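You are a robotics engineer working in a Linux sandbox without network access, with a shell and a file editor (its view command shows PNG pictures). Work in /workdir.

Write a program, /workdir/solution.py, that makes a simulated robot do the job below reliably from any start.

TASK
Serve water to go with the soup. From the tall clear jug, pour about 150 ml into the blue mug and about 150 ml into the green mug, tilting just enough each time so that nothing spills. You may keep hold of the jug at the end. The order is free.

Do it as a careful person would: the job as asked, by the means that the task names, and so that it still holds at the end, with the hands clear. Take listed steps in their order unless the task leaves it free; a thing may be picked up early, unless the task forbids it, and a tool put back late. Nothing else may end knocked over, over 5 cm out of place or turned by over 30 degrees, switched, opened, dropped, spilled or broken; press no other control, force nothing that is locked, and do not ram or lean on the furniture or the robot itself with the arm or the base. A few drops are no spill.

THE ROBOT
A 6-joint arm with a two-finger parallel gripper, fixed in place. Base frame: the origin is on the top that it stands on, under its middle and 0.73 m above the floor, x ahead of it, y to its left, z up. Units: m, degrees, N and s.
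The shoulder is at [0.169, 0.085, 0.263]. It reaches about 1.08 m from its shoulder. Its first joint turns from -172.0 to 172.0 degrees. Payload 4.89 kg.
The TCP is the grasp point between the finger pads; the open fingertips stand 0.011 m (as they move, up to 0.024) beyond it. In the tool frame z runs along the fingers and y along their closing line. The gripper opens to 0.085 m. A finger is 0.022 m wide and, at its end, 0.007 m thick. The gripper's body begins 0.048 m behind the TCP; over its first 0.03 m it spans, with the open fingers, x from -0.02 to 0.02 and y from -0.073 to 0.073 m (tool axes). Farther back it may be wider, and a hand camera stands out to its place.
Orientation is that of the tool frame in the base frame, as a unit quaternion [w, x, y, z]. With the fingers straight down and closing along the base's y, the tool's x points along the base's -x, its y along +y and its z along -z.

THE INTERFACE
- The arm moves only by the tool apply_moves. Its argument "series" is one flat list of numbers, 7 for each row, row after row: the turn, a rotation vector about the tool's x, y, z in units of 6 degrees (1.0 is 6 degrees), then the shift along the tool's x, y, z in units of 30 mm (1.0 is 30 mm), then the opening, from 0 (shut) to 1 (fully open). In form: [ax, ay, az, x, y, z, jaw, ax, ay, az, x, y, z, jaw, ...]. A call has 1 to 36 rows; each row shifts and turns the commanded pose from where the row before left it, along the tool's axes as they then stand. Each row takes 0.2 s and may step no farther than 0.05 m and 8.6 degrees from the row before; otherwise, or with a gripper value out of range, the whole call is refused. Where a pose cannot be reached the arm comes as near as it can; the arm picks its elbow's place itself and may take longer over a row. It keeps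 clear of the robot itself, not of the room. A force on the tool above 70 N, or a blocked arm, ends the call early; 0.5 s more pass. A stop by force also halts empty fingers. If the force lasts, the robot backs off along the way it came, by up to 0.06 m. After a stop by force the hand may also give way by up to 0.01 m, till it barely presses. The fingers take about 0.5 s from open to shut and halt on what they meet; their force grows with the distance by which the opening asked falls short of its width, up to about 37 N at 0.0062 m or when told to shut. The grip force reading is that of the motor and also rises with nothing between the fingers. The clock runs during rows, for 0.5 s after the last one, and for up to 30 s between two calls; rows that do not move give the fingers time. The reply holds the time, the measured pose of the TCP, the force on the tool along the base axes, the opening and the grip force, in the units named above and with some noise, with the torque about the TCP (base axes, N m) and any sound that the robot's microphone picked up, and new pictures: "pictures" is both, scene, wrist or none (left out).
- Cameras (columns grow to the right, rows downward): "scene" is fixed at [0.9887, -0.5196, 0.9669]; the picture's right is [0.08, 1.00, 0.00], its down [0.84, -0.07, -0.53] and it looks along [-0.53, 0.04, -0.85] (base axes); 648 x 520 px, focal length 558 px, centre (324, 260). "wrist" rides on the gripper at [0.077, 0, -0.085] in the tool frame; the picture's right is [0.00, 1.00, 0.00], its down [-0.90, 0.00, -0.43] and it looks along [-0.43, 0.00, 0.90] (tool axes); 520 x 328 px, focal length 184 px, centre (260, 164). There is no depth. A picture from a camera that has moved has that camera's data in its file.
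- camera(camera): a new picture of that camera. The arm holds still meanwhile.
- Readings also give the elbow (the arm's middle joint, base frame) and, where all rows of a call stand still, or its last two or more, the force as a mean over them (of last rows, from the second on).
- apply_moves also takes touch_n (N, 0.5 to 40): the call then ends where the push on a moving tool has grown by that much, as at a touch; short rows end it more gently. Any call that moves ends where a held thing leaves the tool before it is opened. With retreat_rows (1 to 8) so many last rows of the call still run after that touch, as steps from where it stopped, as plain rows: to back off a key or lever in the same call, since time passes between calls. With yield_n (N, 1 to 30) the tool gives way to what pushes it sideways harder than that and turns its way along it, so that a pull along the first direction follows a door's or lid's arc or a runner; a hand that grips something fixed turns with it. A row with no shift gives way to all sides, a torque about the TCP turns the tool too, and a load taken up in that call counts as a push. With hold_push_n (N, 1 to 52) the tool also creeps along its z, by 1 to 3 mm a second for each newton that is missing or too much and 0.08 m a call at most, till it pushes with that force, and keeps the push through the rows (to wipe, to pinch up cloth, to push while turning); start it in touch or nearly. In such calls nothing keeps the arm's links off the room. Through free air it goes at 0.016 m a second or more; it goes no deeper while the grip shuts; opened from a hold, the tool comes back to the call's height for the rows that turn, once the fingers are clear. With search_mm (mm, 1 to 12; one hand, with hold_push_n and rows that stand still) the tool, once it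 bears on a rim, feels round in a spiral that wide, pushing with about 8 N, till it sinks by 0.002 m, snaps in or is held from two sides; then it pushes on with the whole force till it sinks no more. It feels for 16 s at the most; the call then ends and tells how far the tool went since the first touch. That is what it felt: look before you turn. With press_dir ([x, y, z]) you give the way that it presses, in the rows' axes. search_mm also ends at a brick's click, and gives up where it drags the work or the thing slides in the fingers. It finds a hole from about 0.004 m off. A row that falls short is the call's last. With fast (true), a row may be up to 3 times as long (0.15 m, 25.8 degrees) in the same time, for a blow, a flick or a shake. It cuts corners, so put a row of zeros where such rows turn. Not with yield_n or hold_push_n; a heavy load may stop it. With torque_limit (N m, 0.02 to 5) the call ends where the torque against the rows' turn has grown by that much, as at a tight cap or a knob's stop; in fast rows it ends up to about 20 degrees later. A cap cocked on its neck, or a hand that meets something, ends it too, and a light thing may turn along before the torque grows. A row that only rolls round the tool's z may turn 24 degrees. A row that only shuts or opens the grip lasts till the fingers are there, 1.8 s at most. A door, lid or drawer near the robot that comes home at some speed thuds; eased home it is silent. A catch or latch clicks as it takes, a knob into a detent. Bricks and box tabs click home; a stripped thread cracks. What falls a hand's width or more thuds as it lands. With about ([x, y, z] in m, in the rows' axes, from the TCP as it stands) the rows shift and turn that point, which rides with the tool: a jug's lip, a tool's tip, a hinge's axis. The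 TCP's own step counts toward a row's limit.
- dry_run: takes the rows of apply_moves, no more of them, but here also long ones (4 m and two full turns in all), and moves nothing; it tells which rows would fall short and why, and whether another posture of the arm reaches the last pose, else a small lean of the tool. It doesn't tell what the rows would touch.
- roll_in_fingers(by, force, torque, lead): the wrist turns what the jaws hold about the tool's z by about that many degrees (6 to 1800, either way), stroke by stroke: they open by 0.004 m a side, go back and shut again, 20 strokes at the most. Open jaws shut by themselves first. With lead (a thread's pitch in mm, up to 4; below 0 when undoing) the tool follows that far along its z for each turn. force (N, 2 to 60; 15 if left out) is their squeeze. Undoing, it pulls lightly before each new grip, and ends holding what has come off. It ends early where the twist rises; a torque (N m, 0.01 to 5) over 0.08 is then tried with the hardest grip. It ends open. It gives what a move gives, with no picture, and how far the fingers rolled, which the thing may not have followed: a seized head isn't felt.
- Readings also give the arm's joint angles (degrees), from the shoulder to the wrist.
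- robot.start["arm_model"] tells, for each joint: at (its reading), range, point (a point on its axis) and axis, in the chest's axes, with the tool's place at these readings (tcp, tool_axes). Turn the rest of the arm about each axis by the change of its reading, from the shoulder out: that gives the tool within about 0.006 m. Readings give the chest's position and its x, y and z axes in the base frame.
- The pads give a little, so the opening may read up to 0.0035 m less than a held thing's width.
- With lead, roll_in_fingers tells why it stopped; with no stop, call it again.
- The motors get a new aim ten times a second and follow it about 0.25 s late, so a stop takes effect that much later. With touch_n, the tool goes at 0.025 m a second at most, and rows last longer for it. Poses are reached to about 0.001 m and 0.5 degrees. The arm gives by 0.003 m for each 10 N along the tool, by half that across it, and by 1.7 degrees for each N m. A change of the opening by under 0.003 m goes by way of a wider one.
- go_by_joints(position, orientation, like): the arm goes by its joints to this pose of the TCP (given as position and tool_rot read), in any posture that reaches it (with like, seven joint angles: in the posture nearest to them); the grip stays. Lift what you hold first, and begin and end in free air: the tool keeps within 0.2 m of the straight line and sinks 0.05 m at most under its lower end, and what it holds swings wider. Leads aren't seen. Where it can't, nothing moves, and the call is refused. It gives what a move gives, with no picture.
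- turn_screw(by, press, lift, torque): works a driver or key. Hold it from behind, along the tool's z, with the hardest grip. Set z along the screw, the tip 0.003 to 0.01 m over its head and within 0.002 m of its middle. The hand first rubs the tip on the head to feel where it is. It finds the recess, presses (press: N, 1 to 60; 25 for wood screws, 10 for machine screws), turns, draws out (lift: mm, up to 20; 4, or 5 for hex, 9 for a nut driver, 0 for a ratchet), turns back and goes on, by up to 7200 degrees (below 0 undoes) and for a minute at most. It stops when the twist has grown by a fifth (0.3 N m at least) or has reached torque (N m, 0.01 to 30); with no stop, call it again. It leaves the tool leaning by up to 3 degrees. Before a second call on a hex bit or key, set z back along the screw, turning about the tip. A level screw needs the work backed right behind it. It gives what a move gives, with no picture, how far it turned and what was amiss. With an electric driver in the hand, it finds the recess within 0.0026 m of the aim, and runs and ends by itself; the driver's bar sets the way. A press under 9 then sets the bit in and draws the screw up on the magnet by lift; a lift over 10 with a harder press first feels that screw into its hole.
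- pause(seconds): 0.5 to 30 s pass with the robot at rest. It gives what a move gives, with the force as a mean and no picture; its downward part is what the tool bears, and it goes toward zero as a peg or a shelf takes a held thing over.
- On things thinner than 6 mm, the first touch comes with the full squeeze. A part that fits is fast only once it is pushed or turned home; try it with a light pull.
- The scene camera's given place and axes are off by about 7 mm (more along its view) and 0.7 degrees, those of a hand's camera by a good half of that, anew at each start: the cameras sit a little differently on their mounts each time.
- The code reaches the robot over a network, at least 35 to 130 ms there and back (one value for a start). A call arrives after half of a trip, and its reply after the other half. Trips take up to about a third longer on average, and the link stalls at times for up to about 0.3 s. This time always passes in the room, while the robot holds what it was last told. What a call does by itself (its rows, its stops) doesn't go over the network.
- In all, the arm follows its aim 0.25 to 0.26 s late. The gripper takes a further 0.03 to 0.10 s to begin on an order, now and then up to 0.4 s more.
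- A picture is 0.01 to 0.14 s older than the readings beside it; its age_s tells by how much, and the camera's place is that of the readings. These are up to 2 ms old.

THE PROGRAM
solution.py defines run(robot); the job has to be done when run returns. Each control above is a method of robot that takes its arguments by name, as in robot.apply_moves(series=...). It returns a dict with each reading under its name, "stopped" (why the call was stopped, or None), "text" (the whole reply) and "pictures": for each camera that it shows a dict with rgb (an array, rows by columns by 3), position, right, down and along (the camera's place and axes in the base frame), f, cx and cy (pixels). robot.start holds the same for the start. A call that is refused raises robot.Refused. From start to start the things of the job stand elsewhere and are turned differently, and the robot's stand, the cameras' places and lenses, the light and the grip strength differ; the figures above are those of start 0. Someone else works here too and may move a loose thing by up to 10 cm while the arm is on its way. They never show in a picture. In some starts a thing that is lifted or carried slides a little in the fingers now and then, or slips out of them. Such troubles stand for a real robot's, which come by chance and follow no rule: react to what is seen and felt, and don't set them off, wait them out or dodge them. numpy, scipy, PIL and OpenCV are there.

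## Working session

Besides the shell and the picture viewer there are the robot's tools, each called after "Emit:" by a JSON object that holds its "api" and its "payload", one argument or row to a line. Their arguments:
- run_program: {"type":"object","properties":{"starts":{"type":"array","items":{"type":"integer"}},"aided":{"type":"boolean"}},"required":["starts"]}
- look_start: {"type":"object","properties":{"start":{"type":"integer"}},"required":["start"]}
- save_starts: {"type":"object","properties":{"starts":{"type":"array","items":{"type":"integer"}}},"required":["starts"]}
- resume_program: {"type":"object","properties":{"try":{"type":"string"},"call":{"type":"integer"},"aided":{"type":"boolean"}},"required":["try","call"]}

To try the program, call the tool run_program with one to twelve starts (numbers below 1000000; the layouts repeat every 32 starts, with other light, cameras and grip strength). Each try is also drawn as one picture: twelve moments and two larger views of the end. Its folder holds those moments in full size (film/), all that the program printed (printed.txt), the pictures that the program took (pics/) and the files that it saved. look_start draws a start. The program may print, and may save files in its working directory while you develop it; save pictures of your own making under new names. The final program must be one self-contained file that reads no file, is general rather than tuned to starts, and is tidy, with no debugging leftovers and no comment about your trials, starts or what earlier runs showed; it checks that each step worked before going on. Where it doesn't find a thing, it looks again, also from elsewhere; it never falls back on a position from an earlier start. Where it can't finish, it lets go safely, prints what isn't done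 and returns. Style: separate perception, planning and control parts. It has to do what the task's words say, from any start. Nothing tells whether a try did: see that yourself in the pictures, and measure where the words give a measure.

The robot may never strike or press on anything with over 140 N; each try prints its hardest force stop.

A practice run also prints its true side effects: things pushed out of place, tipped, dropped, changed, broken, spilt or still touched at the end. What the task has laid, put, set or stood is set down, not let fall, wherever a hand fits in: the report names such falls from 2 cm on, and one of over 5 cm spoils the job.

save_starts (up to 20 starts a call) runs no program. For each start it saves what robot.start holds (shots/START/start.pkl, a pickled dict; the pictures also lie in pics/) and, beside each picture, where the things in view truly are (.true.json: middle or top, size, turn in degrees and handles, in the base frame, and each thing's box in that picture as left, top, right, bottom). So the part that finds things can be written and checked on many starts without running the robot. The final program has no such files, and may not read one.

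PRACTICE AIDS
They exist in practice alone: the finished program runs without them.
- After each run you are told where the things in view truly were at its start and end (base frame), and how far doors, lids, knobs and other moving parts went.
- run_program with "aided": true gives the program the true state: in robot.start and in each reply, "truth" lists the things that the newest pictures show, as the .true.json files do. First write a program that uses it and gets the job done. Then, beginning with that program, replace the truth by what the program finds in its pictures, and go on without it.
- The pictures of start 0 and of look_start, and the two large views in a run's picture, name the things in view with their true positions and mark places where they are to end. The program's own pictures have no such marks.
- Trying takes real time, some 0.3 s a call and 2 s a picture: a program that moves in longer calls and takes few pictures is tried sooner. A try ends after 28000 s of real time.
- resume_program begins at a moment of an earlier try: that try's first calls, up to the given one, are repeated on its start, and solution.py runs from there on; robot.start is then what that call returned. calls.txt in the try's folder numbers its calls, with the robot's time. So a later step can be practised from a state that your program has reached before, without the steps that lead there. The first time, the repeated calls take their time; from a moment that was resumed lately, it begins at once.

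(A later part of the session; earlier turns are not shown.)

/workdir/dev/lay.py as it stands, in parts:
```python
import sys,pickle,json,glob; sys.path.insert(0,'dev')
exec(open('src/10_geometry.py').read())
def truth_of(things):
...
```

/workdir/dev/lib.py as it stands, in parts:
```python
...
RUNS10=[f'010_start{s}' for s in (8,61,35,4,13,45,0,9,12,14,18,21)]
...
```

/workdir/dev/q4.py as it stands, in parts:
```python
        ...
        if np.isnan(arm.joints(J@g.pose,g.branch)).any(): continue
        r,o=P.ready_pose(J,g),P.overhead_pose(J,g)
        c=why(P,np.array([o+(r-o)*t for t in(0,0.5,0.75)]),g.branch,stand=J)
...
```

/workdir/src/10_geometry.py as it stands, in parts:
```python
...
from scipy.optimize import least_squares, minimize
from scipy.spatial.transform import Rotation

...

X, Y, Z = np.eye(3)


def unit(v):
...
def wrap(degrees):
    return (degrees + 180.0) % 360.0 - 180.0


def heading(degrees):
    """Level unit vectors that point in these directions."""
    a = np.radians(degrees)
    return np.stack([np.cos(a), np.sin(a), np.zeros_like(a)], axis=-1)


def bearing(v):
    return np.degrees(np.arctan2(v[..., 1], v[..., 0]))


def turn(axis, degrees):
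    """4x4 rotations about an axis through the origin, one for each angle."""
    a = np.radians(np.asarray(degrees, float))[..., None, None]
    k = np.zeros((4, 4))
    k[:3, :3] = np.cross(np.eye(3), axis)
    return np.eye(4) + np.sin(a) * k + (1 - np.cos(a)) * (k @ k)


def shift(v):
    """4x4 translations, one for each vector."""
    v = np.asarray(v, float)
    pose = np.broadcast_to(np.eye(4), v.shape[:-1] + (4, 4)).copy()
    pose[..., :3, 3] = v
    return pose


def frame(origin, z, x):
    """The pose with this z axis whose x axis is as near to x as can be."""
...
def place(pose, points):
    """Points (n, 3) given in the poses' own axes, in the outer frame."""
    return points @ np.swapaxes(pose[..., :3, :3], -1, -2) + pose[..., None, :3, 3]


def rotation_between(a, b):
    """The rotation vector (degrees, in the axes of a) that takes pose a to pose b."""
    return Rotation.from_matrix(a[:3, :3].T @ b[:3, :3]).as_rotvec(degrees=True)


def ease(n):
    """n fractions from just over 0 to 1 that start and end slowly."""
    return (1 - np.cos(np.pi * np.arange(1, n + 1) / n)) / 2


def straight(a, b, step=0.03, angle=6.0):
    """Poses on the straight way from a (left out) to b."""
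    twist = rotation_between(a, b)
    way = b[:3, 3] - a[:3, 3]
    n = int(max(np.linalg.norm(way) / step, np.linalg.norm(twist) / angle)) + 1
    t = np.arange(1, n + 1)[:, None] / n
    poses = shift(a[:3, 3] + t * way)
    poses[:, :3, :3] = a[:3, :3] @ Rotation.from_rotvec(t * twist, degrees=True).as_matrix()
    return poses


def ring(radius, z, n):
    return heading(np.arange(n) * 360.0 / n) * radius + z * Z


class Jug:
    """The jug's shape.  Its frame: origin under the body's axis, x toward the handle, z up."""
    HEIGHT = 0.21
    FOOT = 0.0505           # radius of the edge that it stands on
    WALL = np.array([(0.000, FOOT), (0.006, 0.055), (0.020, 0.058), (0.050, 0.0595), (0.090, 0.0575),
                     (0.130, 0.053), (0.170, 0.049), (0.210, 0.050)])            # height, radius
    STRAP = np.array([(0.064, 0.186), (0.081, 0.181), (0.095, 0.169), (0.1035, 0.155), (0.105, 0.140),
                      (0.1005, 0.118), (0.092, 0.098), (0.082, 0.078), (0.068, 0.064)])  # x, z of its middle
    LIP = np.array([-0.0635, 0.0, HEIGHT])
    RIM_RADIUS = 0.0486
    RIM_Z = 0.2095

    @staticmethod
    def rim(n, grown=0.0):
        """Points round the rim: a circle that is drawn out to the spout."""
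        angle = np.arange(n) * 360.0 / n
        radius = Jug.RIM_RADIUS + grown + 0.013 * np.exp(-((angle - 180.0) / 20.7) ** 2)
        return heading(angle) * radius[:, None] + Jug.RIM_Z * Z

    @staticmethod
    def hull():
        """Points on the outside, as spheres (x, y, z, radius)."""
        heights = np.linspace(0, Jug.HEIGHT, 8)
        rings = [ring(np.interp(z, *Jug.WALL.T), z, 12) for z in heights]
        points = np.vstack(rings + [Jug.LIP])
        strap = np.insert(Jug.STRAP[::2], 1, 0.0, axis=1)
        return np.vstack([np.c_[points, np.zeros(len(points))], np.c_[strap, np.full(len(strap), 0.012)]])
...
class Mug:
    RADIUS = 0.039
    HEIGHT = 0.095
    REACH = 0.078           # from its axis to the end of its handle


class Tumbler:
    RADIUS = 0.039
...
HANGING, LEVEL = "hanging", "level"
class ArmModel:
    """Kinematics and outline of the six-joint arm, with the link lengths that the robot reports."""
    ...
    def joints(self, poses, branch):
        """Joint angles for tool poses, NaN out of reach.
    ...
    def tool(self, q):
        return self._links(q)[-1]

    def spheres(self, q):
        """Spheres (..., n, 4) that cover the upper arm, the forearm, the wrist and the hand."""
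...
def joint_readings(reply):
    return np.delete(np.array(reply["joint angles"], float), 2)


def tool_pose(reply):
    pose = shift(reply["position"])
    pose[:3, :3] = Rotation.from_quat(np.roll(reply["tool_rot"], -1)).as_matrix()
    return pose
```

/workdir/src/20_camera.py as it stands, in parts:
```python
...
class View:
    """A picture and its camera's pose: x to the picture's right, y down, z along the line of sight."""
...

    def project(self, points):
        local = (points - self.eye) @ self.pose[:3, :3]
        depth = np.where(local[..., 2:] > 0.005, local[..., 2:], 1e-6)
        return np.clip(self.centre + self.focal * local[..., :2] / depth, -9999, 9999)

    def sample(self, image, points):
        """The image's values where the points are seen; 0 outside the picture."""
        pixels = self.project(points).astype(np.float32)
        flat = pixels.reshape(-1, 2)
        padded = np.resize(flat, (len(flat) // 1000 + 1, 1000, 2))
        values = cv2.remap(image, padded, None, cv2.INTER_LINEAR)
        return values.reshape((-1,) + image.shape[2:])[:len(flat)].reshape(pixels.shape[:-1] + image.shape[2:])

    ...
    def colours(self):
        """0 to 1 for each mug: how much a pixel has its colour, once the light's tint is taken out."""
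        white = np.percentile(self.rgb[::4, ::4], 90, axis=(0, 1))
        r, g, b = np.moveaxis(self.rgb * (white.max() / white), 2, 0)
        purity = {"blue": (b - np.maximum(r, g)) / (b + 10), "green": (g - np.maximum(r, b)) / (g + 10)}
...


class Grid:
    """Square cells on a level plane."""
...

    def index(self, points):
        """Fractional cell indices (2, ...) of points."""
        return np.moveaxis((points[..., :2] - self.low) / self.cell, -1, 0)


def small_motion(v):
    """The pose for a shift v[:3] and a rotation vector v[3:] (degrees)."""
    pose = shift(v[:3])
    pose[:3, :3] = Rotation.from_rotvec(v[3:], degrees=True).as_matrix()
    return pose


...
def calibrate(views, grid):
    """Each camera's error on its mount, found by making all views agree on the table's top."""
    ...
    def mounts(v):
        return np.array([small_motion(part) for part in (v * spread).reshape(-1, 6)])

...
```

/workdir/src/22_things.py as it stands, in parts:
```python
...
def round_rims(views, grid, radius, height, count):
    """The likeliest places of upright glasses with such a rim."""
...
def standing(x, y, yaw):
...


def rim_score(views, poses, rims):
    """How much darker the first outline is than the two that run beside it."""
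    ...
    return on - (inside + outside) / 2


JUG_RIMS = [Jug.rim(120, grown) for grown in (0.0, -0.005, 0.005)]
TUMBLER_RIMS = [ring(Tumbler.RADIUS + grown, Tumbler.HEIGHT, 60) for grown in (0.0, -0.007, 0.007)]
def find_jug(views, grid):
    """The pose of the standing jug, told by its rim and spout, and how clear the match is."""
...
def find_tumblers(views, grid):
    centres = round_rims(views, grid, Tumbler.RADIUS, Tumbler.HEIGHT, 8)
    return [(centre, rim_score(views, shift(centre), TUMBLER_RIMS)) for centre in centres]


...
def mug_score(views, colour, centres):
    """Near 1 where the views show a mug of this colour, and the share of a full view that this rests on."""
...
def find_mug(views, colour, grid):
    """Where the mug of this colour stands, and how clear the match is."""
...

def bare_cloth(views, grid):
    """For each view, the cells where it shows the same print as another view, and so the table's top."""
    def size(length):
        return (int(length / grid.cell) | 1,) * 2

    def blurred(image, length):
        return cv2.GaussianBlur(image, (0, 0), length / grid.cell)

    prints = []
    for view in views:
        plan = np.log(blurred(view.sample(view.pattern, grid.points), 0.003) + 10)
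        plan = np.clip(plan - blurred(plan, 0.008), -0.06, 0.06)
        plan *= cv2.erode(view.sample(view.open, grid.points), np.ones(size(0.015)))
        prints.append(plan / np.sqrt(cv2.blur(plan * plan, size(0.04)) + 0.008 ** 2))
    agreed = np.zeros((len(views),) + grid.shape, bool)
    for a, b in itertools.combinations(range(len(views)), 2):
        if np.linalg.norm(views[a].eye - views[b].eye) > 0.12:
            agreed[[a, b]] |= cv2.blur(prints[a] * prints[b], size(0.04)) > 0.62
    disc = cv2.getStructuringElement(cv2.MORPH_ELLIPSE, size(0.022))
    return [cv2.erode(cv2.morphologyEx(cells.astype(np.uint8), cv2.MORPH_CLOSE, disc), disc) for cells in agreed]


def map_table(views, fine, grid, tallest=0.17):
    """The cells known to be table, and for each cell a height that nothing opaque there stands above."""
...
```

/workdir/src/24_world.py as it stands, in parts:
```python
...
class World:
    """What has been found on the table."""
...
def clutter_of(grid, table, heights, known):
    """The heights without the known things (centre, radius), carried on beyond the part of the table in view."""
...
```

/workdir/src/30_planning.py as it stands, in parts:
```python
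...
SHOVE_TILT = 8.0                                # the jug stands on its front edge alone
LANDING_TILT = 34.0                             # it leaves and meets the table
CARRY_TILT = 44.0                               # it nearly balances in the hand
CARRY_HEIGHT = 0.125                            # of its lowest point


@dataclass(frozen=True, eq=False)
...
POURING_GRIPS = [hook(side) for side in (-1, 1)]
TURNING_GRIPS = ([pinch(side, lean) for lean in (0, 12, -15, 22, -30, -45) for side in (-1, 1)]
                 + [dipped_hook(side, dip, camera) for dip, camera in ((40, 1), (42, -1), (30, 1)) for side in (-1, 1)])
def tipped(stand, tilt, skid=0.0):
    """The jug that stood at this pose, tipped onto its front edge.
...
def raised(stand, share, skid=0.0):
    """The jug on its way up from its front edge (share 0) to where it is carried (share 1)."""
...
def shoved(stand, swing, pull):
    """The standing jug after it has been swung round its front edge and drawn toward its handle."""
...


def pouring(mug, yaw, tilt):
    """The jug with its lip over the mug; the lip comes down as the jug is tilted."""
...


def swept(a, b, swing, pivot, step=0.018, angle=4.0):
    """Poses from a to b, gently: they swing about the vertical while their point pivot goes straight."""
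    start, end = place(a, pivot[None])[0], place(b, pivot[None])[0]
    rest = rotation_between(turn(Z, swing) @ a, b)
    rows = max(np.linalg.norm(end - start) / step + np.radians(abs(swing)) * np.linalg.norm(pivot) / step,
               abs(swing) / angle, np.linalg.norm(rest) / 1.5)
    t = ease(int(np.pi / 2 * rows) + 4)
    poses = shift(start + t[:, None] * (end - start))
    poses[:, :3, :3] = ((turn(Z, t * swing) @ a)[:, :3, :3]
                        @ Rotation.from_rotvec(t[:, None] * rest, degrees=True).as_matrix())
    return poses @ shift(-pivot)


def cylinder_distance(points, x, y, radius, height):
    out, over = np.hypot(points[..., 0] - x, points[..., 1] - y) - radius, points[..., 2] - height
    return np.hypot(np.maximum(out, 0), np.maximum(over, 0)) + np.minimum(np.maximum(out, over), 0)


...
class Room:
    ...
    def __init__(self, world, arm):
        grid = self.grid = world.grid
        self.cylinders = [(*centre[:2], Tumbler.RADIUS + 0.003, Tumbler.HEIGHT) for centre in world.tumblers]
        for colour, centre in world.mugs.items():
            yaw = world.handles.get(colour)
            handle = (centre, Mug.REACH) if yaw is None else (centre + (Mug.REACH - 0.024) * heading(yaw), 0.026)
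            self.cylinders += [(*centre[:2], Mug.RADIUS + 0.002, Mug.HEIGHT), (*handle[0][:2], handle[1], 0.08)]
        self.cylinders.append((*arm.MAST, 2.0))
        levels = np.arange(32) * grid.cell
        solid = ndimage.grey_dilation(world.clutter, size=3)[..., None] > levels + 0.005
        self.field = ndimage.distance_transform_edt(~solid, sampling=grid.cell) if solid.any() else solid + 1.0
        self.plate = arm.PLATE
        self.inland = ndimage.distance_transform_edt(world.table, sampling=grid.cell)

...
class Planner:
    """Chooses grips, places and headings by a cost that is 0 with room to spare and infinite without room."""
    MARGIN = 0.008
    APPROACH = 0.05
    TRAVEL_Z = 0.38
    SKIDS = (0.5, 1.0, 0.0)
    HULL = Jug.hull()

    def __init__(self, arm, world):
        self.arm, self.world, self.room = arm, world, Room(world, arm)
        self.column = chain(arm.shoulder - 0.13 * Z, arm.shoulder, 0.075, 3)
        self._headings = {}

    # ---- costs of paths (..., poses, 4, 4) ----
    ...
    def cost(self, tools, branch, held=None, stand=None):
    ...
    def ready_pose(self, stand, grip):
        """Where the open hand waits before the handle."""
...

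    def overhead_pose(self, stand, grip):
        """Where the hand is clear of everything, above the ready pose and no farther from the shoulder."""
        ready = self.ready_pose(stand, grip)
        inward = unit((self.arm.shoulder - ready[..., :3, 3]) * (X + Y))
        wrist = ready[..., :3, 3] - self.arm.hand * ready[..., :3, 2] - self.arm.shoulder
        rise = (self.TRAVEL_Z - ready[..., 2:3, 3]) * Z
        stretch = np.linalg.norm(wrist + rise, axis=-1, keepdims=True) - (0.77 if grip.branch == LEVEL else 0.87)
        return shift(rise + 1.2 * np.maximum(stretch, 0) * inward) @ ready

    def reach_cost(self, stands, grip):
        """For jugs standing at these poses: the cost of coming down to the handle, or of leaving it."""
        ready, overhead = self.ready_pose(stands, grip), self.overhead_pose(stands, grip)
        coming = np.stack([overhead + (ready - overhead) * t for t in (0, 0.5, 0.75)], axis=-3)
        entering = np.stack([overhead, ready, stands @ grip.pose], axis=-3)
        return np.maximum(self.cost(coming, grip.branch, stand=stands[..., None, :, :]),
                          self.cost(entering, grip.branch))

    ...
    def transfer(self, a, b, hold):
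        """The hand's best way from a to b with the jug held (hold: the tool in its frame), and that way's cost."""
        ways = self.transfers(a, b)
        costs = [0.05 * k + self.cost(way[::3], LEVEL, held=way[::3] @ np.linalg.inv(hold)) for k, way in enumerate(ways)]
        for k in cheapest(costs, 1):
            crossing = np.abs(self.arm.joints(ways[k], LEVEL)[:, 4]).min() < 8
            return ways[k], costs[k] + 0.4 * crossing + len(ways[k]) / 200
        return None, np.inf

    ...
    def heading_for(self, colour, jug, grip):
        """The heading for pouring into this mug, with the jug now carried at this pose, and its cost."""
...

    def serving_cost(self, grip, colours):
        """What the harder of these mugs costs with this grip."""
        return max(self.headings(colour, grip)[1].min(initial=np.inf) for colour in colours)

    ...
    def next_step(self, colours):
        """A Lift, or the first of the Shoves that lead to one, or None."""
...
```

```bash
cd /workdir && python - <<'E'
s=open('src/10_geometry.py').read()
s=s.replace('''    RIM_Z = 0.2095
''','''    RIM_Z = 0.2095
    EMPTY_WEIGHT = 8.35     # N
    ML_PER_DEGREE = 34.0    # what runs out for each degree of further tilt

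    @staticmethod
    def spilling_tilt(volume):
        """The tilt at which this much water reaches the lip."""
        return 86.7 - volume / Jug.ML_PER_DEGREE
''')
s=s.replace('''    REACH = 0.078           # from its axis to the end of its handle
''','''    REACH = 0.078           # from its axis to the end of its handle
    LOOP = np.array([(0.052, 0, 0.085), (0.060, 0, 0.080), (0.068, 0, 0.071), (0.072, 0, 0.060),
                     (0.068, 0, 0.046), (0.060, 0, 0.034)])     # points on its handle
''')
s=s.replace('''def straight(a, b, step=0.03, angle=6.0):
    """Poses on the straight way from a (left out) to b."""
    twist = rotation_between(a, b)
    way = b[:3, 3] - a[:3, 3]
    n = int(max(np.linalg.norm(way) / step, np.linalg.norm(twist) / angle)) + 1
    t = np.arange(1, n + 1)[:, None] / n
    poses = shift(a[:3, 3] + t * way)
    poses[:, :3, :3] = a[:3, :3] @ Rotation.from_rotvec(t * twist, degrees=True).as_matrix()
    return poses
''','''def along(poses, marks, wanted):
    """Poses between the given ones, which stand at rising marks, at the wanted marks."""
    poses, wanted = np.asarray(poses), np.clip(wanted, marks[0], marks[-1])
    between = shift(np.stack([np.interp(wanted, marks, x) for x in poses[:, :3, 3].T], axis=-1))
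    between[..., :3, :3] = Slerp(marks, Rotation.from_matrix(poses[:, :3, :3]))(wanted).as_matrix()
    return between
''')
s=s.replace('import Rotation','import Rotation, Slerp')
s=s.replace('''def ring(radius, z, n):''','''def tilt_of(pose):
    return np.degrees(np.arccos(np.clip(pose[2, 2], -1, 1)))


def ring(radius, z, n):''')
s=s.replace("X, Y, Z = np.eye(3)\n","X, Y, Z = np.eye(3)\nNEWTONS_PER_ML = 0.00981\n")
open('src/10_geometry.py','w').write(s)

s=open('src/20_camera.py').read()
s=s.replace('''    def project(self, points):''','''    def hide(self, spheres):
        """Leaves out of account what lies behind these spheres."""
        depths = (spheres[:, :3] - self.eye) @ self.pose[:3, 2]
        for pixel, radius, depth in zip(self.project(spheres[:, :3]), spheres[:, 3], depths):
            if depth > radius:
                cv2.circle(self.open, tuple(map(int, pixel.round())), int(1.1 * self.focal * radius / depth) + 2, 0, -1)

    def project(self, points):''')
s=s.replace('''    def index(self, points):''','''    @classmethod
    def around(cls, centre, reach, cell):
        return cls(centre - reach, centre + reach, cell)

    def index(self, points):''')
s=s.replace('''    """The pose for a shift v[:3] and a rotation vector v[3:] (degrees)."""
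    pose = shift(v[:3])
    pose[:3, :3] = Rotation.from_rotvec(v[3:], degrees=True).as_matrix()
''','''    """The poses for shifts v[..., :3] and rotation vectors v[..., 3:] (degrees)."""
    pose = shift(v[..., :3])
    pose[..., :3, :3] = Rotation.from_rotvec(v[..., 3:], degrees=True).as_matrix()
''')
s=s.replace("return np.array([small_motion(part) for part in (v * spread).reshape(-1, 6)])","return small_motion((v * spread).reshape(-1, 6))")
open('src/20_camera.py','w').write(s)

s=open('src/22_things.py').read()
s=s.replace('''def bare_cloth(''','''def find_mug_handle(views, colour, centre):
    """The direction of this mug's handle, or None if the views leave it in doubt."""
    yaws = np.arange(0.0, 360.0, 10.0)
    points = place(standing(*centre[:2], yaws), Mug.LOOP)
    seen = sum(view.sample(view.open, points) for view in views)
    scores = (sum(view.sample(view.colours[colour], points) for view in views) / np.maximum(seen, 2)).mean(axis=-1)
    best = yaws[np.argmax(scores)]
    return best if scores.max() > 0.15 + scores[np.abs(wrap(yaws - best)) > 45].max() else None


def bare_cloth(''')
s=s.replace('''    centres = round_rims(views, grid, Tumbler.RADIUS, Tumbler.HEIGHT, 8)
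    return [(centre, rim_score(views, shift(centre), TUMBLER_RIMS)) for centre in centres]
''','''    centres = round_rims(views, grid, Tumbler.RADIUS, Tumbler.HEIGHT, 8)
    return [centre for centre in centres if rim_score(views, shift(centre), TUMBLER_RIMS) > 0.17]
''')
open('src/22_things.py','w').write(s)

s=open('src/30_planning.py').read()
s=s.replace("(*handle[0][:2], handle[1], 0.08)]","(*handle[0][:2], handle[1], 0.087)]")
s=s.replace(s[s.index('def swept('):s.index('def cylinder_distance')],'''def swept(a, b, swing, pivot):
    """Poses from a to b that swing about the vertical while their point pivot goes straight."""
    start, end = place(a, pivot[None])[0], place(b, pivot[None])[0]
    rest = rotation_between(turn(Z, swing) @ a, b)
    t = np.linspace(0, 1, int(max(np.linalg.norm(end - start) / 0.03, abs(swing) / 6)) + 3)
    poses = shift(start + t[:, None] * (end - start))
    poses[:, :3, :3] = ((turn(Z, t * swing) @ a)[:, :3, :3]
                        @ Rotation.from_rotvec(t[:, None] * rest, degrees=True).as_matrix())
    return poses @ shift(-pivot)


def levelled(hold, grip, point):
    """The hold with its sideways lean left out, so that the hand stays level; this point of the jug keeps its place."""
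    pitch = rotation_between(grip.pose, hold)[2]
    pose = grip.pose @ turn(Z, pitch)
    pose[:3, 3] = point - pose[:3, :3] @ place(np.linalg.inv(hold), point[None])[0]
    return pose


def survey_poses(arm, direction):
    """Poses from which the hand's camera looks down on a strip of the table that runs out from the robot."""
    out, left = heading(direction), heading(direction + 90)
    stops = ((0.42, 0.10, 0), (0.62, 0.10, 0), (0.82, 0.08, 15), (0.82, -0.08, 15), (0.62, -0.10, 0), (0.42, -0.10, 0))
    return [frame(arm.shoulder * (X + Y) + far * out + aside * left + TRAVEL_Z * Z,
                  np.tan(np.radians(lean)) * out - Z, np.sign(aside) * left) for far, aside, lean in stops]


def close_looks(arm, centre):
    """Two poses from which the hand's camera looks down at the rim of a jug that stands here."""
    direction = bearing(centre - arm.shoulder)
    poses = []
    for side in (-1, 1):
        leaning = [frame(centre + Jug.HEIGHT * Z, np.tan(np.radians(lean)) * heading(direction) - Z,
                         side * heading(direction + 90)) @ shift((-0.045, 0, -0.13)) for lean in range(0, 50, 5)]
        poses += [pose for pose in leaning if arm.joints(pose, HANGING)[2] > 25][:1]
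    return poses


''')
s=s.replace("CARRY_HEIGHT = 0.125                            # of its lowest point\n","CARRY_HEIGHT = 0.125                            # of its lowest point\nTRAVEL_Z = 0.38                                 # the empty hand is clear of everything\n").replace("    TRAVEL_Z = 0.38\n","").replace("self.TRAVEL_Z","TRAVEL_Z")
s=s.replace("self.cost(way[::3], LEVEL, held=way[::3] @ np.linalg.inv(hold))","self.cost(way, LEVEL, held=way @ np.linalg.inv(hold))").replace("len(ways[k]) / 200","len(ways[k]) / 60")
open('src/30_planning.py','w').write(s)
E
cat >> src/24_world.py <<'E'


class Eyes:
    """Turns the robot's replies into views, and keeps the world up to date with them."""
    CLEAR_JUG = 0.33        # scores from which a thing counts as found
    CLEAR_MUG = 0.25

    def __init__(self, arm):
        self.arm = arm
        self.mounts = {"scene": np.eye(4), "wrist": np.eye(4)}
        self.world = None

    def views(self, *replies):
        views = []
        for reply in replies:
            for name, picture in reply["pictures"].items():
                views.append(View(name, picture, self.mounts[name]))
                if name == "scene":
                    views[-1].hide(np.vstack(self.arm.spheres(joint_readings(reply))))
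        return views

    def glance(self, reply):
        """Roughly where the things of the job stand, from the fixed camera alone."""
        views = [view for view in self.views(reply) if view.name == "scene"]
        eye, sight = views[0].eye, views[0].pose[:3, 2]
        middle = eye - sight * eye[2] / sight[2]
        jug, score = find_jug(views, Grid.around(middle, 0.75, 0.002))
        places = [jug[:3, 3]] if score > self.CLEAR_JUG else []
        for colour in COLOURS:
            centre, score = find_mug(views, colour, Grid.around(middle, 0.75, 0.01))
            places += [centre] if score > self.CLEAR_MUG else []
        return np.mean(places or [middle], axis=0)

    def map(self, replies, middle):
        """Builds the world from pictures all over the table; returns the names of what isn't found."""
        fine, grid = Grid.around(middle, 0.72, 0.002), Grid.around(middle, 0.72, 0.01)
        self.mounts.update(calibrate(self.views(*replies), fine))
        views = self.views(*replies)
        jug, score = find_jug(views, fine)
        mugs = {colour: find_mug(views, colour, grid) for colour in COLOURS}
        missing = ["the jug"] * int(score < self.CLEAR_JUG)
        missing += [f"the {colour} mug" for colour, (_, score) in mugs.items() if score < self.CLEAR_MUG]
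        if missing:
            return missing
        mugs = {colour: centre for colour, (centre, _) in mugs.items()}
        known = [(jug[:3, 3], 0.10), (place(jug, 0.08 * X[None])[0], 0.06)] + [(at, 0.10) for at in mugs.values()]
        tumblers = [centre for centre in find_tumblers(views, fine)
                    if all(np.linalg.norm(centre - other) > 0.07 for other in [jug[:3, 3], *mugs.values()])]
        table, heights = map_table(views, fine, grid)
        clutter = clutter_of(grid, table, heights, known + [(centre, 0.075) for centre in tumblers])
        handles = {colour: find_mug_handle(views, colour, centre) for colour, centre in mugs.items()}
        lookout = next(view.eye for view in views if view.name == "scene")
        self.world = World(grid, table, clutter, jug, mugs, handles, tumblers, lookout)
        return []

    def place_jug(self, *replies):
        """Finds the standing jug anew near where it is thought to be; False if it isn't there."""
        jug, score = find_jug(self.views(*replies), Grid.around(self.world.jug[:3, 3], 0.22, 0.002))
        if score > self.CLEAR_JUG:
            self.world = replace(self.world, jug=jug)
        return score > self.CLEAR_JUG

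    def jug_has_moved(self, reply):
        """Whether these pictures show the standing jug elsewhere than it was."""
        views, known = self.views(reply), self.world.jug
        jug, score = find_jug(views, Grid.around(known[:3, 3], 0.2, 0.002))
        if score < max(self.CLEAR_JUG, rim_score(views, known, JUG_RIMS) + 0.15):
            return False
        if np.linalg.norm(jug[:3, 3] - known[:3, 3]) < 0.008:
            return False
        self.world = replace(self.world, jug=jug)
        return True

    def follow_mugs(self, reply):
        """Notes mugs that have been moved; returns the colours of those that are seen and of those that moved."""
        views, seen, moved = self.views(reply), set(), set()
        for colour, known in self.world.mugs.items():
            centre, score = find_mug(views, colour, Grid.around(known, 0.2, 0.01))
            if score < self.CLEAR_MUG:
                continue
            seen.add(colour)
            if np.linalg.norm(centre - known) > 0.012 and score > mug_score(views, colour, known)[0] + 0.2:
                moved.add(colour)
                self.world = replace(self.world, mugs={**self.world.mugs, colour: centre},
                                     handles={**self.world.handles, colour: None})
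        return seen, moved

    def hold(self, reply, last):
        return last
E
sed -i 's/^NEWTONS_PER_ML = 0.00981/COLOURS = ("blue", "green")\nPORTION = 150.0\nNEWTONS_PER_ML = 0.00981/' src/10_geometry.py
cat > src/40_control.py <<'E'


# ======================================================================================================
# Control
# ======================================================================================================

class Trouble(Exception):
    """A step has not worked; the job can go on from a safe state."""


class Arm:
    """The robot's controls, in poses of the tool."""
    ROWS = 36

    def __init__(self, robot):
        self.robot, self.reply = robot, robot.start
        self.model = ArmModel(robot.start)
        self.aim, self.jaw = self.pose, 1.0

    @property
    def pose(self):
        return tool_pose(self.reply)

    @property
    def gap(self):
        return self.reply["finger_gap"]

    @property
    def force(self):
        return np.array(self.reply.get("mean force", self.reply["contact_force"]))

    def send(self, poses, **options):
        """One call with a row for each pose; False if it was stopped or fell short."""
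        series = []
        for pose in poses:
            step = self.aim[:3, :3].T @ (pose[:3, 3] - self.aim[:3, 3])
            series += [*rotation_between(self.aim, pose) / 6.0, *step / 0.03, self.jaw]
            self.aim = pose
        self.reply = self.robot.apply_moves(series=[float(x) for x in series], **options)
        arrived = (not self.reply["stopped"] and np.linalg.norm(self.pose[:3, 3] - self.aim[:3, 3]) < 0.012
                   and np.linalg.norm(rotation_between(self.pose, self.aim)) < 4.0)
        if not arrived:
            self.aim = self.pose
        return arrived

    def glide(self, poses, speed=0.09, spin=20.0, check=None, **options):
        """Goes through the poses in stretches that start and end slowly, at these speeds (a second) at most."""
        poses = np.concatenate([[self.aim], np.reshape(poses, (-1, 4, 4))])
        rows = [max(np.linalg.norm(b[:3, 3] - a[:3, 3]) / speed, np.linalg.norm(rotation_between(a, b)) / spin, 1e-4)
                / 0.2 * np.pi / 2 for a, b in zip(poses, poses[1:])]
        marks = np.r_[0, np.cumsum(rows)]
        ends = np.linspace(0, marks[-1], int(marks[-1] / (self.ROWS - 2)) + 2)
        for start, end in zip(ends, ends[1:]):
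            arrived = self.send(along(poses, marks, start + (end - start) * ease(int(end - start) + 2)), **options)
            if check:
                check()
            if not arrived:
                raise Trouble(f"the hand was held up ({self.reply['stopped'] or 'it fell short'})")

    def feel(self, goal, push, step=0.005):
        """Goes straight to the goal, slowly; False if it touched something on the way."""
        start = self.aim
        count = int(max(np.linalg.norm(goal[:3, 3] - start[:3, 3]) / step,
                        np.linalg.norm(rotation_between(start, goal)) / 3.0)) + 1
        poses = along([start, goal], (0, count), np.arange(1, count + 1))
        return all(self.send(poses[k:k + self.ROWS], touch_n=push) for k in range(0, count, self.ROWS))

    def jump(self, goal, branch):
        """Goes by the joints from one high pose to another."""
        like = self.model.joints(goal, branch)
        try:
            self.reply = self.robot.go_by_joints(
                position=goal[:3, 3].tolist(), like=np.insert(like, 2, 0.0).tolist(),
                orientation=np.roll(Rotation.from_matrix(goal[:3, :3]).as_quat(), 1).tolist())
        except self.robot.Refused as refusal:
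            raise Trouble(f"the arm can't go there ({refusal})") from None
        self.aim = self.pose
        if self.reply["stopped"] or np.abs(joint_readings(self.reply) - like).max() > 12:
            raise Trouble("the arm has not reached the posture")

    def set_jaw(self, opening, rows=2):
        self.jaw = opening
        self.send([self.aim] * rows)

    def look(self, pictures="both"):
        self.send([self.aim] * 2, pictures=pictures)
        return self.reply

    def load(self, seconds):
        """The mean weight (N) on the hand over this time."""
        self.reply = self.robot.pause(seconds=seconds)
        return -self.force[2]
E
cat > src/50_job.py <<'E'


# ======================================================================================================
# The job
# ======================================================================================================

class GiveUp(Exception):
    """The job can't be finished."""


class Job:
    WEIGHING_TILT = 58.0
    TOLERANCE = 12.0

    def __init__(self, robot):
        self.arm = Arm(robot)
        self.eyes = Eyes(self.arm.model)
        self.served = dict.fromkeys(COLOURS, 0.0)
        self.grip = None        # while the hand is down at the handle
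        self.hold = None        # the tool in the jug's frame, while the fingers are shut on the handle
        self.aloft = False      # the jug is off the table
        self._planner = None

    @property
    def world(self):
        return self.eyes.world

    @property
    def planner(self):
        if self._planner is None or self._planner.world is not self.world:
            self._planner = Planner(self.arm.model, self.world)
        return self._planner

    @property
    def unserved(self):
        return [colour for colour in COLOURS if self.served[colour] < PORTION - self.TOLERANCE]

    @property
    def held_jug(self):
        return self.arm.aim @ np.linalg.inv(self.hold)

    def serve(self):
        self.survey()
        for _ in range(12):
            step = self.planner.next_step(self.unserved)
            if step is None:
                raise GiveUp("there is no room to take the jug")
            try:
                self.take(step.grip)
                if isinstance(step, Shove):
                    self.shove(step)
                else:
                    self.lift(step)
                    while self.unserved:
                        self.fill(self.planner.first_mug(self.unserved, self.held_jug, self.grip))
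            except Trouble as trouble:
                print(f"Starting again, as {trouble}.")
            self.let_go()
            if not self.unserved:
                return
            self.look_again()
        raise GiveUp("too many steps have failed")

    # ---- looking ----

    def look_from(self, poses):
        replies = []
        for pose in poses:
            try:
                self.arm.jump(pose, HANGING)
            except Trouble:
                continue
            replies.append(self.arm.look("wrist"))
        return replies

    def survey(self):
        """Maps the table, from more and more sides until all is found, and looks closely at the jug."""
        middle = self.eyes.glance(self.arm.look("scene"))
        for aside in ([0], [-15, 15], [-40, 0, 40]):
            poses = [pose for angle in aside
                     for pose in survey_poses(self.arm.model, bearing(middle - self.arm.model.shoulder) + angle)]
            missing = self.eyes.map(self.look_from(poses) + [self.arm.look("scene")], middle)
            if not missing and self.look_closely():
                return
        raise GiveUp(f"{' and '.join(missing) or 'the jug'} can't be found")

    def look_closely(self):
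        """Places the jug exactly, following it if it turns out to stand elsewhere; False if it isn't seen."""
        for _ in range(3):
            before = self.world.jug[:3, 3]
            replies = self.look_from(close_looks(self.arm.model, before)) + [self.arm.look("scene")]
            self.eyes.follow_mugs(replies[-1])
            if not self.eyes.place_jug(*replies):
                return False
            if np.linalg.norm(self.world.jug[:3, 3] - before) < 0.04:
                break
        return True

    def look_again(self):
        if not self.look_closely():
            self.survey()

    # ---- handling the jug ----

    def take(self, grip):
        """Comes down to the handle, making sure that nothing has been moved meanwhile, and shuts on it."""
        arm, stand = self.arm, self.world.jug
        ready = self.planner.ready_pose(stand, grip)
        overhead = self.planner.overhead_pose(ready, grip)
        arm.jump(overhead, grip.branch)
        arm.jaw = grip.opening
        arm.glide(along([overhead, ready], (0, 1), 0.3))
        self.grip = grip
        for goal, push in ((ready, 5.0), (stand @ grip.pose, 5.0)):
            reply = arm.look()
            if self.eyes.jug_has_moved(reply):
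                raise Trouble("the jug has been moved")
            if self.eyes.follow_mugs(reply)[1] and self.planner.reach_cost(stand, grip) == np.inf:
                raise Trouble("a mug has been moved into the hand's way")
            if not arm.feel(goal, push):
                raise Trouble("the hand has touched something on its way to the handle")
        arm.set_jaw(grip.opening - 0.2, 1)
        arm.set_jaw(0.0, 5)
        if abs(arm.gap - grip.gap) > 0.005 or np.linalg.norm(arm.force) > 12:
            raise Trouble("the fingers have not shut on the handle as they should")
        self.hold = grip.pose

    def check_grip(self):
        if self.arm.gap < 0.004:
            self.hold, self.aloft = None, False
            raise Trouble("the handle has slipped out of the fingers")

    def move_jug(self, jugs, hold=None, **pace):
        self.arm.glide(jugs @ (self.hold if hold is None else hold), check=self.check_grip, **pace)

    def shove(self, step):
        stand = self.world.jug
        self.move_jug(tipped(stand, np.linspace(0, SHOVE_TILT, 3)), speed=0.03)
        stretches = int(max(abs(step.swing) / 25, step.pull / 0.05)) + 1
        for shares in np.linspace(np.arange(stretches), np.arange(stretches) + 1, 6).T / stretches:
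            stands = shoved(stand, shares * step.swing, shares * step.pull)
            self.move_jug(tipped(stands, SHOVE_TILT), speed=0.04)
            self.eyes.world = replace(self.world, jug=stands[-1])
            if np.linalg.norm(self.arm.force) > 22:
                raise Trouble("the jug has met something")

    def lift(self, step):
        stand = self.world.jug
        for tilts in np.linspace((0, LANDING_TILT / 2), (LANDING_TILT / 2, LANDING_TILT), 5).T:
            self.move_jug(tipped(stand, tilts, step.skid), speed=0.04, spin=9.0)
        self.aloft = True
        self.move_jug(raised(stand, np.linspace(0, 1, 11), step.skid), speed=0.06, spin=9.0)
        if self.arm.load(1.0) < Jug.EMPTY_WEIGHT:
            raise Trouble("the hand doesn't bear the jug's weight")
        self.look_at_hold()

    def look_at_hold(self):
        """Finds how the jug now lies in the fingers; returns the mugs that are seen and those that have moved."""
        reply = self.arm.look()
        self.check_grip()
        self.hold = self.eyes.hold(reply, self.hold)
        return self.eyes.follow_mugs(reply)

    def carry_to(self, jug, point):
        """Carries the jug to a pose; this point of it comes to its place exactly."""
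        way, _ = self.planner.transfer(self.arm.aim, jug @ levelled(self.hold, self.grip, point), self.hold)
        if way is None:
            raise Trouble("there is no room to carry the jug there")
        self.arm.glide(way, check=self.check_grip)

    def set_down(self):
        """Lowers the tilted jug at a free place until its front edge bears."""
        arm, edge = self.arm, -Jug.FOOT * X
        self.look_at_hold()
        stand = self.planner.set_down(self.held_jug, self.grip)
        if stand is None:
            raise GiveUp("there is no place to set the jug down")
        self.carry_to(raised(stand, 1.0), edge)
        self.look_at_hold()
        hold = levelled(self.hold, self.grip, edge)
        self.move_jug(raised(stand, np.linspace(1, 0.25, 7)), hold, speed=0.05, spin=9.0)
        if arm.feel(shift(-0.02 * Z) @ tipped(stand, LANDING_TILT) @ hold, 4.0, step=0.002):
            raise GiveUp("the jug doesn't meet the table")
        self.aloft = False
        self.eyes.world = replace(self.world, jug=stand)
        self.hold = np.linalg.inv(tipped(stand, LANDING_TILT)) @ arm.aim

    def stand_up(self):
        """Rolls the jug back from its front edge until the table bears all of it."""
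        arm, jug = self.arm, self.held_jug
        tilt = tilt_of(jug)
        stand = jug @ np.linalg.inv(tipped(np.eye(4), tilt))
        stops = np.linspace(tilt, 0, int(tilt / 7) + 2)
        for start, end in zip(stops, stops[1:]):
            self.move_jug(tipped(stand, np.linspace(start, end, 4)), speed=0.04, spin=9.0)
            load = arm.load(0.5)
            if end > 0 and load < 2.0:
                stand = shift(0.00015 * (3.0 - load) * Z) @ stand
        for _ in range(6):
            if abs(load) < 2.0:
                break
            arm.glide(shift(-np.clip(0.0003 * load, -0.002, 0.002) * Z) @ arm.aim)
            load = arm.load(0.5)
        self.eyes.world = replace(self.world, jug=standing(*stand[:2, 3], bearing(stand[:3, 0])))

    def let_go(self):
        """From whatever state: stands the jug up, opens the fingers and takes the hand up out of the way."""
        arm, grip = self.arm, self.grip
        if grip is None:
            return
        for step, needed in ((self.set_down, lambda: self.aloft), (self.stand_up, lambda: self.hold is not None)):
            try:
                if needed():
                    step()
            except Trouble as trouble:
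                if self.aloft:
                    raise GiveUp(str(trouble)) from None
                print(f"Letting go early, as {trouble}.")
        if arm.gap > 0.004 and arm.jaw < grip.opening:
            for opening in (grip.gap / 0.085 + 0.05, grip.opening - 0.08):
                arm.set_jaw(opening, 3)
        self.hold = self.grip = None
        ready = self.planner.ready_pose(self.world.jug, grip)
        back = np.clip((arm.aim[:3, 3] - ready[:3, 3]) @ arm.aim[:3, 2], 0.0, 0.08) if arm.aim[2, 3] < 0.27 else 0.0
        out = arm.aim @ shift(-back * Z)
        arm.glide(out, speed=0.05)
        arm.glide(self.planner.overhead_pose(out, grip))

    # ---- pouring ----

    def pour_to(self, colour, yaw, tilt, spin=9.0):
        """Tilts the jug about its lip over the mug."""
        tilts = np.linspace(tilt_of(self.held_jug), tilt, 6)[1:]
        self.move_jug(pouring(self.world.mugs[colour], yaw, tilts), levelled(self.hold, self.grip, Jug.LIP),
                      speed=0.06, spin=spin)

    def come_over(self, colour):
        """Brings the lip over the mug, which is looked at last of all; returns the jug's heading."""
        for _ in range(4):
            yaw, _ = self.planner.heading_for(colour, self.held_jug, self.grip)
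            if yaw is None:
                raise Trouble(f"there is no room to bring the jug to the {colour} mug")
            self.carry_to(pouring(self.world.mugs[colour], yaw, CARRY_TILT), Jug.LIP)
            seen, moved = self.look_at_hold()
            if not moved:
                return yaw
        raise Trouble(f"the {colour} mug doesn't stay in its place")

    def fill(self, colour):
        """Pours in small steps of tilt, weighing what has left the jug."""
        arm, yaw = self.arm, self.come_over(colour)
        self.pour_to(colour, yaw, self.WEIGHING_TILT)
        full = arm.load(15.0) + self.served[colour] * NEWTONS_PER_ML
        self.look_at_hold()
        volume = (full - Jug.EMPTY_WEIGHT) / NEWTONS_PER_ML - self.served[colour]
        tilt = Jug.spilling_tilt(volume) - 2.0
        try:
            for _ in range(3):
                self.pour_to(colour, yaw, tilt - 2.0)
                while tilt < 92.0:
                    self.pour_to(colour, yaw, tilt, spin=2.0)
                    lacking = PORTION - self.served[colour]
                    self.served[colour] = (full - arm.load(2.5 if lacking > 70 else 5.0)) / NEWTONS_PER_ML
                    lacking = PORTION - self.served[colour]
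                    if lacking < 10.0:
                        break
                    tilt += np.clip(0.55 * lacking / Jug.ML_PER_DEGREE, 0.25, 1.3)
                self.pour_to(colour, yaw, self.WEIGHING_TILT)
                self.served[colour] = (full - arm.load(15.0)) / NEWTONS_PER_ML
                if colour not in self.unserved:
                    return
            raise GiveUp("the jug gives no more water")
        finally:
            if self.hold is not None:
                self.pour_to(colour, yaw, CARRY_TILT)


def run(robot):
    job = Job(robot)
    try:
        job.serve()
    except (GiveUp, Trouble, robot.Refused) as reason:
        print(f"Stopping, as {reason}.")
        try:
            job.let_go()
        except (GiveUp, Trouble, robot.Refused) as reason:
            print(f"The jug could not be put down and left, as {reason}.")
    for colour, amount in job.served.items():
        print(f"The {colour} mug has had {amount:.0f} ml" + (": not done." if colour in job.unserved else "."))
E
python - <<'E'
s=open('/workdir/src/30_planning.py').read()
s=s.replace('''    def overhead_pose(self, stand, grip):
        """Where the hand is clear of everything, above the ready pose and no farther from the shoulder."""
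        ready = self.ready_pose(stand, grip)
''','''    def overhead_pose(self, ready, grip):
        """Where the hand is clear of everything, above the ready pose and well within reach."""
''').replace('''        ready, overhead = self.ready_pose(stands, grip), self.overhead_pose(stands, grip)
''','''        ready = self.ready_pose(stands, grip)
        overhead = self.overhead_pose(ready, grip)
''')
s=s.replace('''    def serving_cost(''','''    def first_mug(self, colours, jug, grip):
        return min(colours, key=lambda colour: self.heading_for(colour, jug, grip)[1])

    def serving_cost(''')
open('/workdir/src/30_planning.py','w').write(s)
for f in ('q4',):
    s=open(f'/workdir/dev/{f}.py').read().replace("r,o=P.ready_pose(J,g),P.overhead_pose(J,g)","r=P.ready_pose(J,g); o=P.overhead_pose(r,g)"); open(f'/workdir/dev/{f}.py','w').write(s)
E
cat > dev/tail.py <<'E'


# ---- development harness ----
import pickle,time,builtins,traceback,functools
_LOG=open('out.txt','w'); _L=[]; _EV=[]; _T0=time.monotonic()
def print(*a,**k): builtins.print(*a,file=_LOG,flush=True)
def _truth_jug(r):
    j=[t for t in r.get('truth',[]) if t['name']=='water jug']
    if not j: return None
    j=j[0]; c,h=np.array(j['centre']),np.array(j['handles'][0]); C,H=np.array([0.0238,0,0.105]),np.array([0.1048,0,0.134])
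    def pose(v): return shift(v[:3])@turn(Z,v[3])@turn(Y,-v[4])@turn(X,v[5])
    def res(v):
        T=pose(v); p=place(T,np.array([C,H]))
        return np.r_[(p[0]-c)/0.0004,(p[1]-h)/0.0004,(tilt_of(T)-j['tilt'])/0.4,wrap(bearing(T[:3,0])-j['yaw'])/0.4,v[5]/1.5]
    return pose(least_squares(res,np.r_[c-[0,0,0.08],j['yaw'],j['tilt'],0.]).x)
class _R:
    def __init__(s,r): s.r=r; s.start=r.start; s.Refused=r.Refused; _L.append(r.start); s.job=None
    def __getattr__(s,n):
        def f(**k):
            r=getattr(s.r,n)(**k); j=s.job
            _L.append(dict(r,call=n,args=k,hold=j.hold,aloft=j.aloft,aim=j.arm.aim,mounts=j.eyes.mounts,grip=None if j.grip is None else j.grip.pose))
            if r.get('stopped'): print('   stopped:',r['stopped'][:120])
            return r
        return f
def _trace(cls,name):
    f=getattr(cls,name)
    @functools.wraps(f)
    def g(self,*a,**k):
        show=lambda x: ('%s(%s)'%(type(x).__name__,','.join(show(v) for v in vars(x).values())) if isinstance(x,(Lift,Shove)) else 'G%d'%(POURING_GRIPS+TURNING_GRIPS).index(x) if isinstance(x,Grip) else '%.2f'%x if isinstance(x,float) else x if isinstance(x,str) else '.')
        print('#%d t=%.0f real=%d %s'%(len(_L)-1,_L[-1]['time'],time.monotonic()-_T0,name),*map(show,a))
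        return f(self,*a,**k)
    setattr(cls,name,g)
for _n in ('survey','look_closely','take','shove','lift','fill','come_over','set_down','stand_up','let_go'): _trace(Job,_n)
if TRUE_HOLD:
    def _hold(self,reply,last):
        J=_truth_jug(reply); return last if J is None else np.linalg.inv(J)@tool_pose(reply)
    Eyes.hold=_hold
_run=run; _init=Job.__init__
def _jinit(self,robot): _init(self,robot); robot.job=self
Job.__init__=_jinit
def run(robot):
    R=_R(robot)
    try: _run(R)
    except Exception: print(traceback.format_exc()); builtins.print('CRASH')
    finally:
        pickle.dump(_L,open('log.pkl','wb')); w=R.job.world
        if w is not None: pickle.dump({**vars(w),'grid':vars(w.grid)},open('world.pkl','wb'))
        builtins.print(' '.join('%.0f'%v for v in R.job.served.values()))
E
cat > dev/make.sh <<'E'
cd /workdir; cat src/*.py > solution.py
if [ "$1" != final ]; then echo "TRUE_HOLD=${1:-False}" >> solution.py; cat dev/tail.py >> solution.py; fi
python -c "import ast;ast.parse(open('solution.py').read())"
E
bash dev/make.sh True; cd dev; python - <<'E'
from lib import *
for run in RUNS10[:4]:
    L=load(run); E=Eyes(ArmModel(L[0])); t=time.process_time(); mid=E.glance(L[0]); R=[r for r in L[1:] if r.get('pictures')]
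    print(mid.round(2),E.map(R[:7],mid),E.place_jug(*R[6:9]),E.jug_has_moved(L[0]),E.follow_mugs(L[0]),E.world.handles,len(E.world.tumblers),'%.1f'%(time.process_time()-t))
E
```

```text
[ 0.35 -0.48  0.  ] [] True False ({'green', 'blue'}, set()) {'blue': np.float64(300.0), 'green': None} 2 6.9
[ 0.49 -0.53  0.  ] [] True False ({'green', 'blue'}, set()) {'blue': np.float64(40.0), 'green': np.float64(80.0)} 2 5.3
[ 0.41 -0.5   0.  ] [] True False ({'green', 'blue'}, set()) {'blue': np.float64(230.0), 'green': np.float64(100.0)} 2 6.9
[ 0.47 -0.55  0.  ] [] True False ({'green', 'blue'}, set()) {'blue': np.float64(320.0), 'green': np.float64(140.0)} 2 7.5
```

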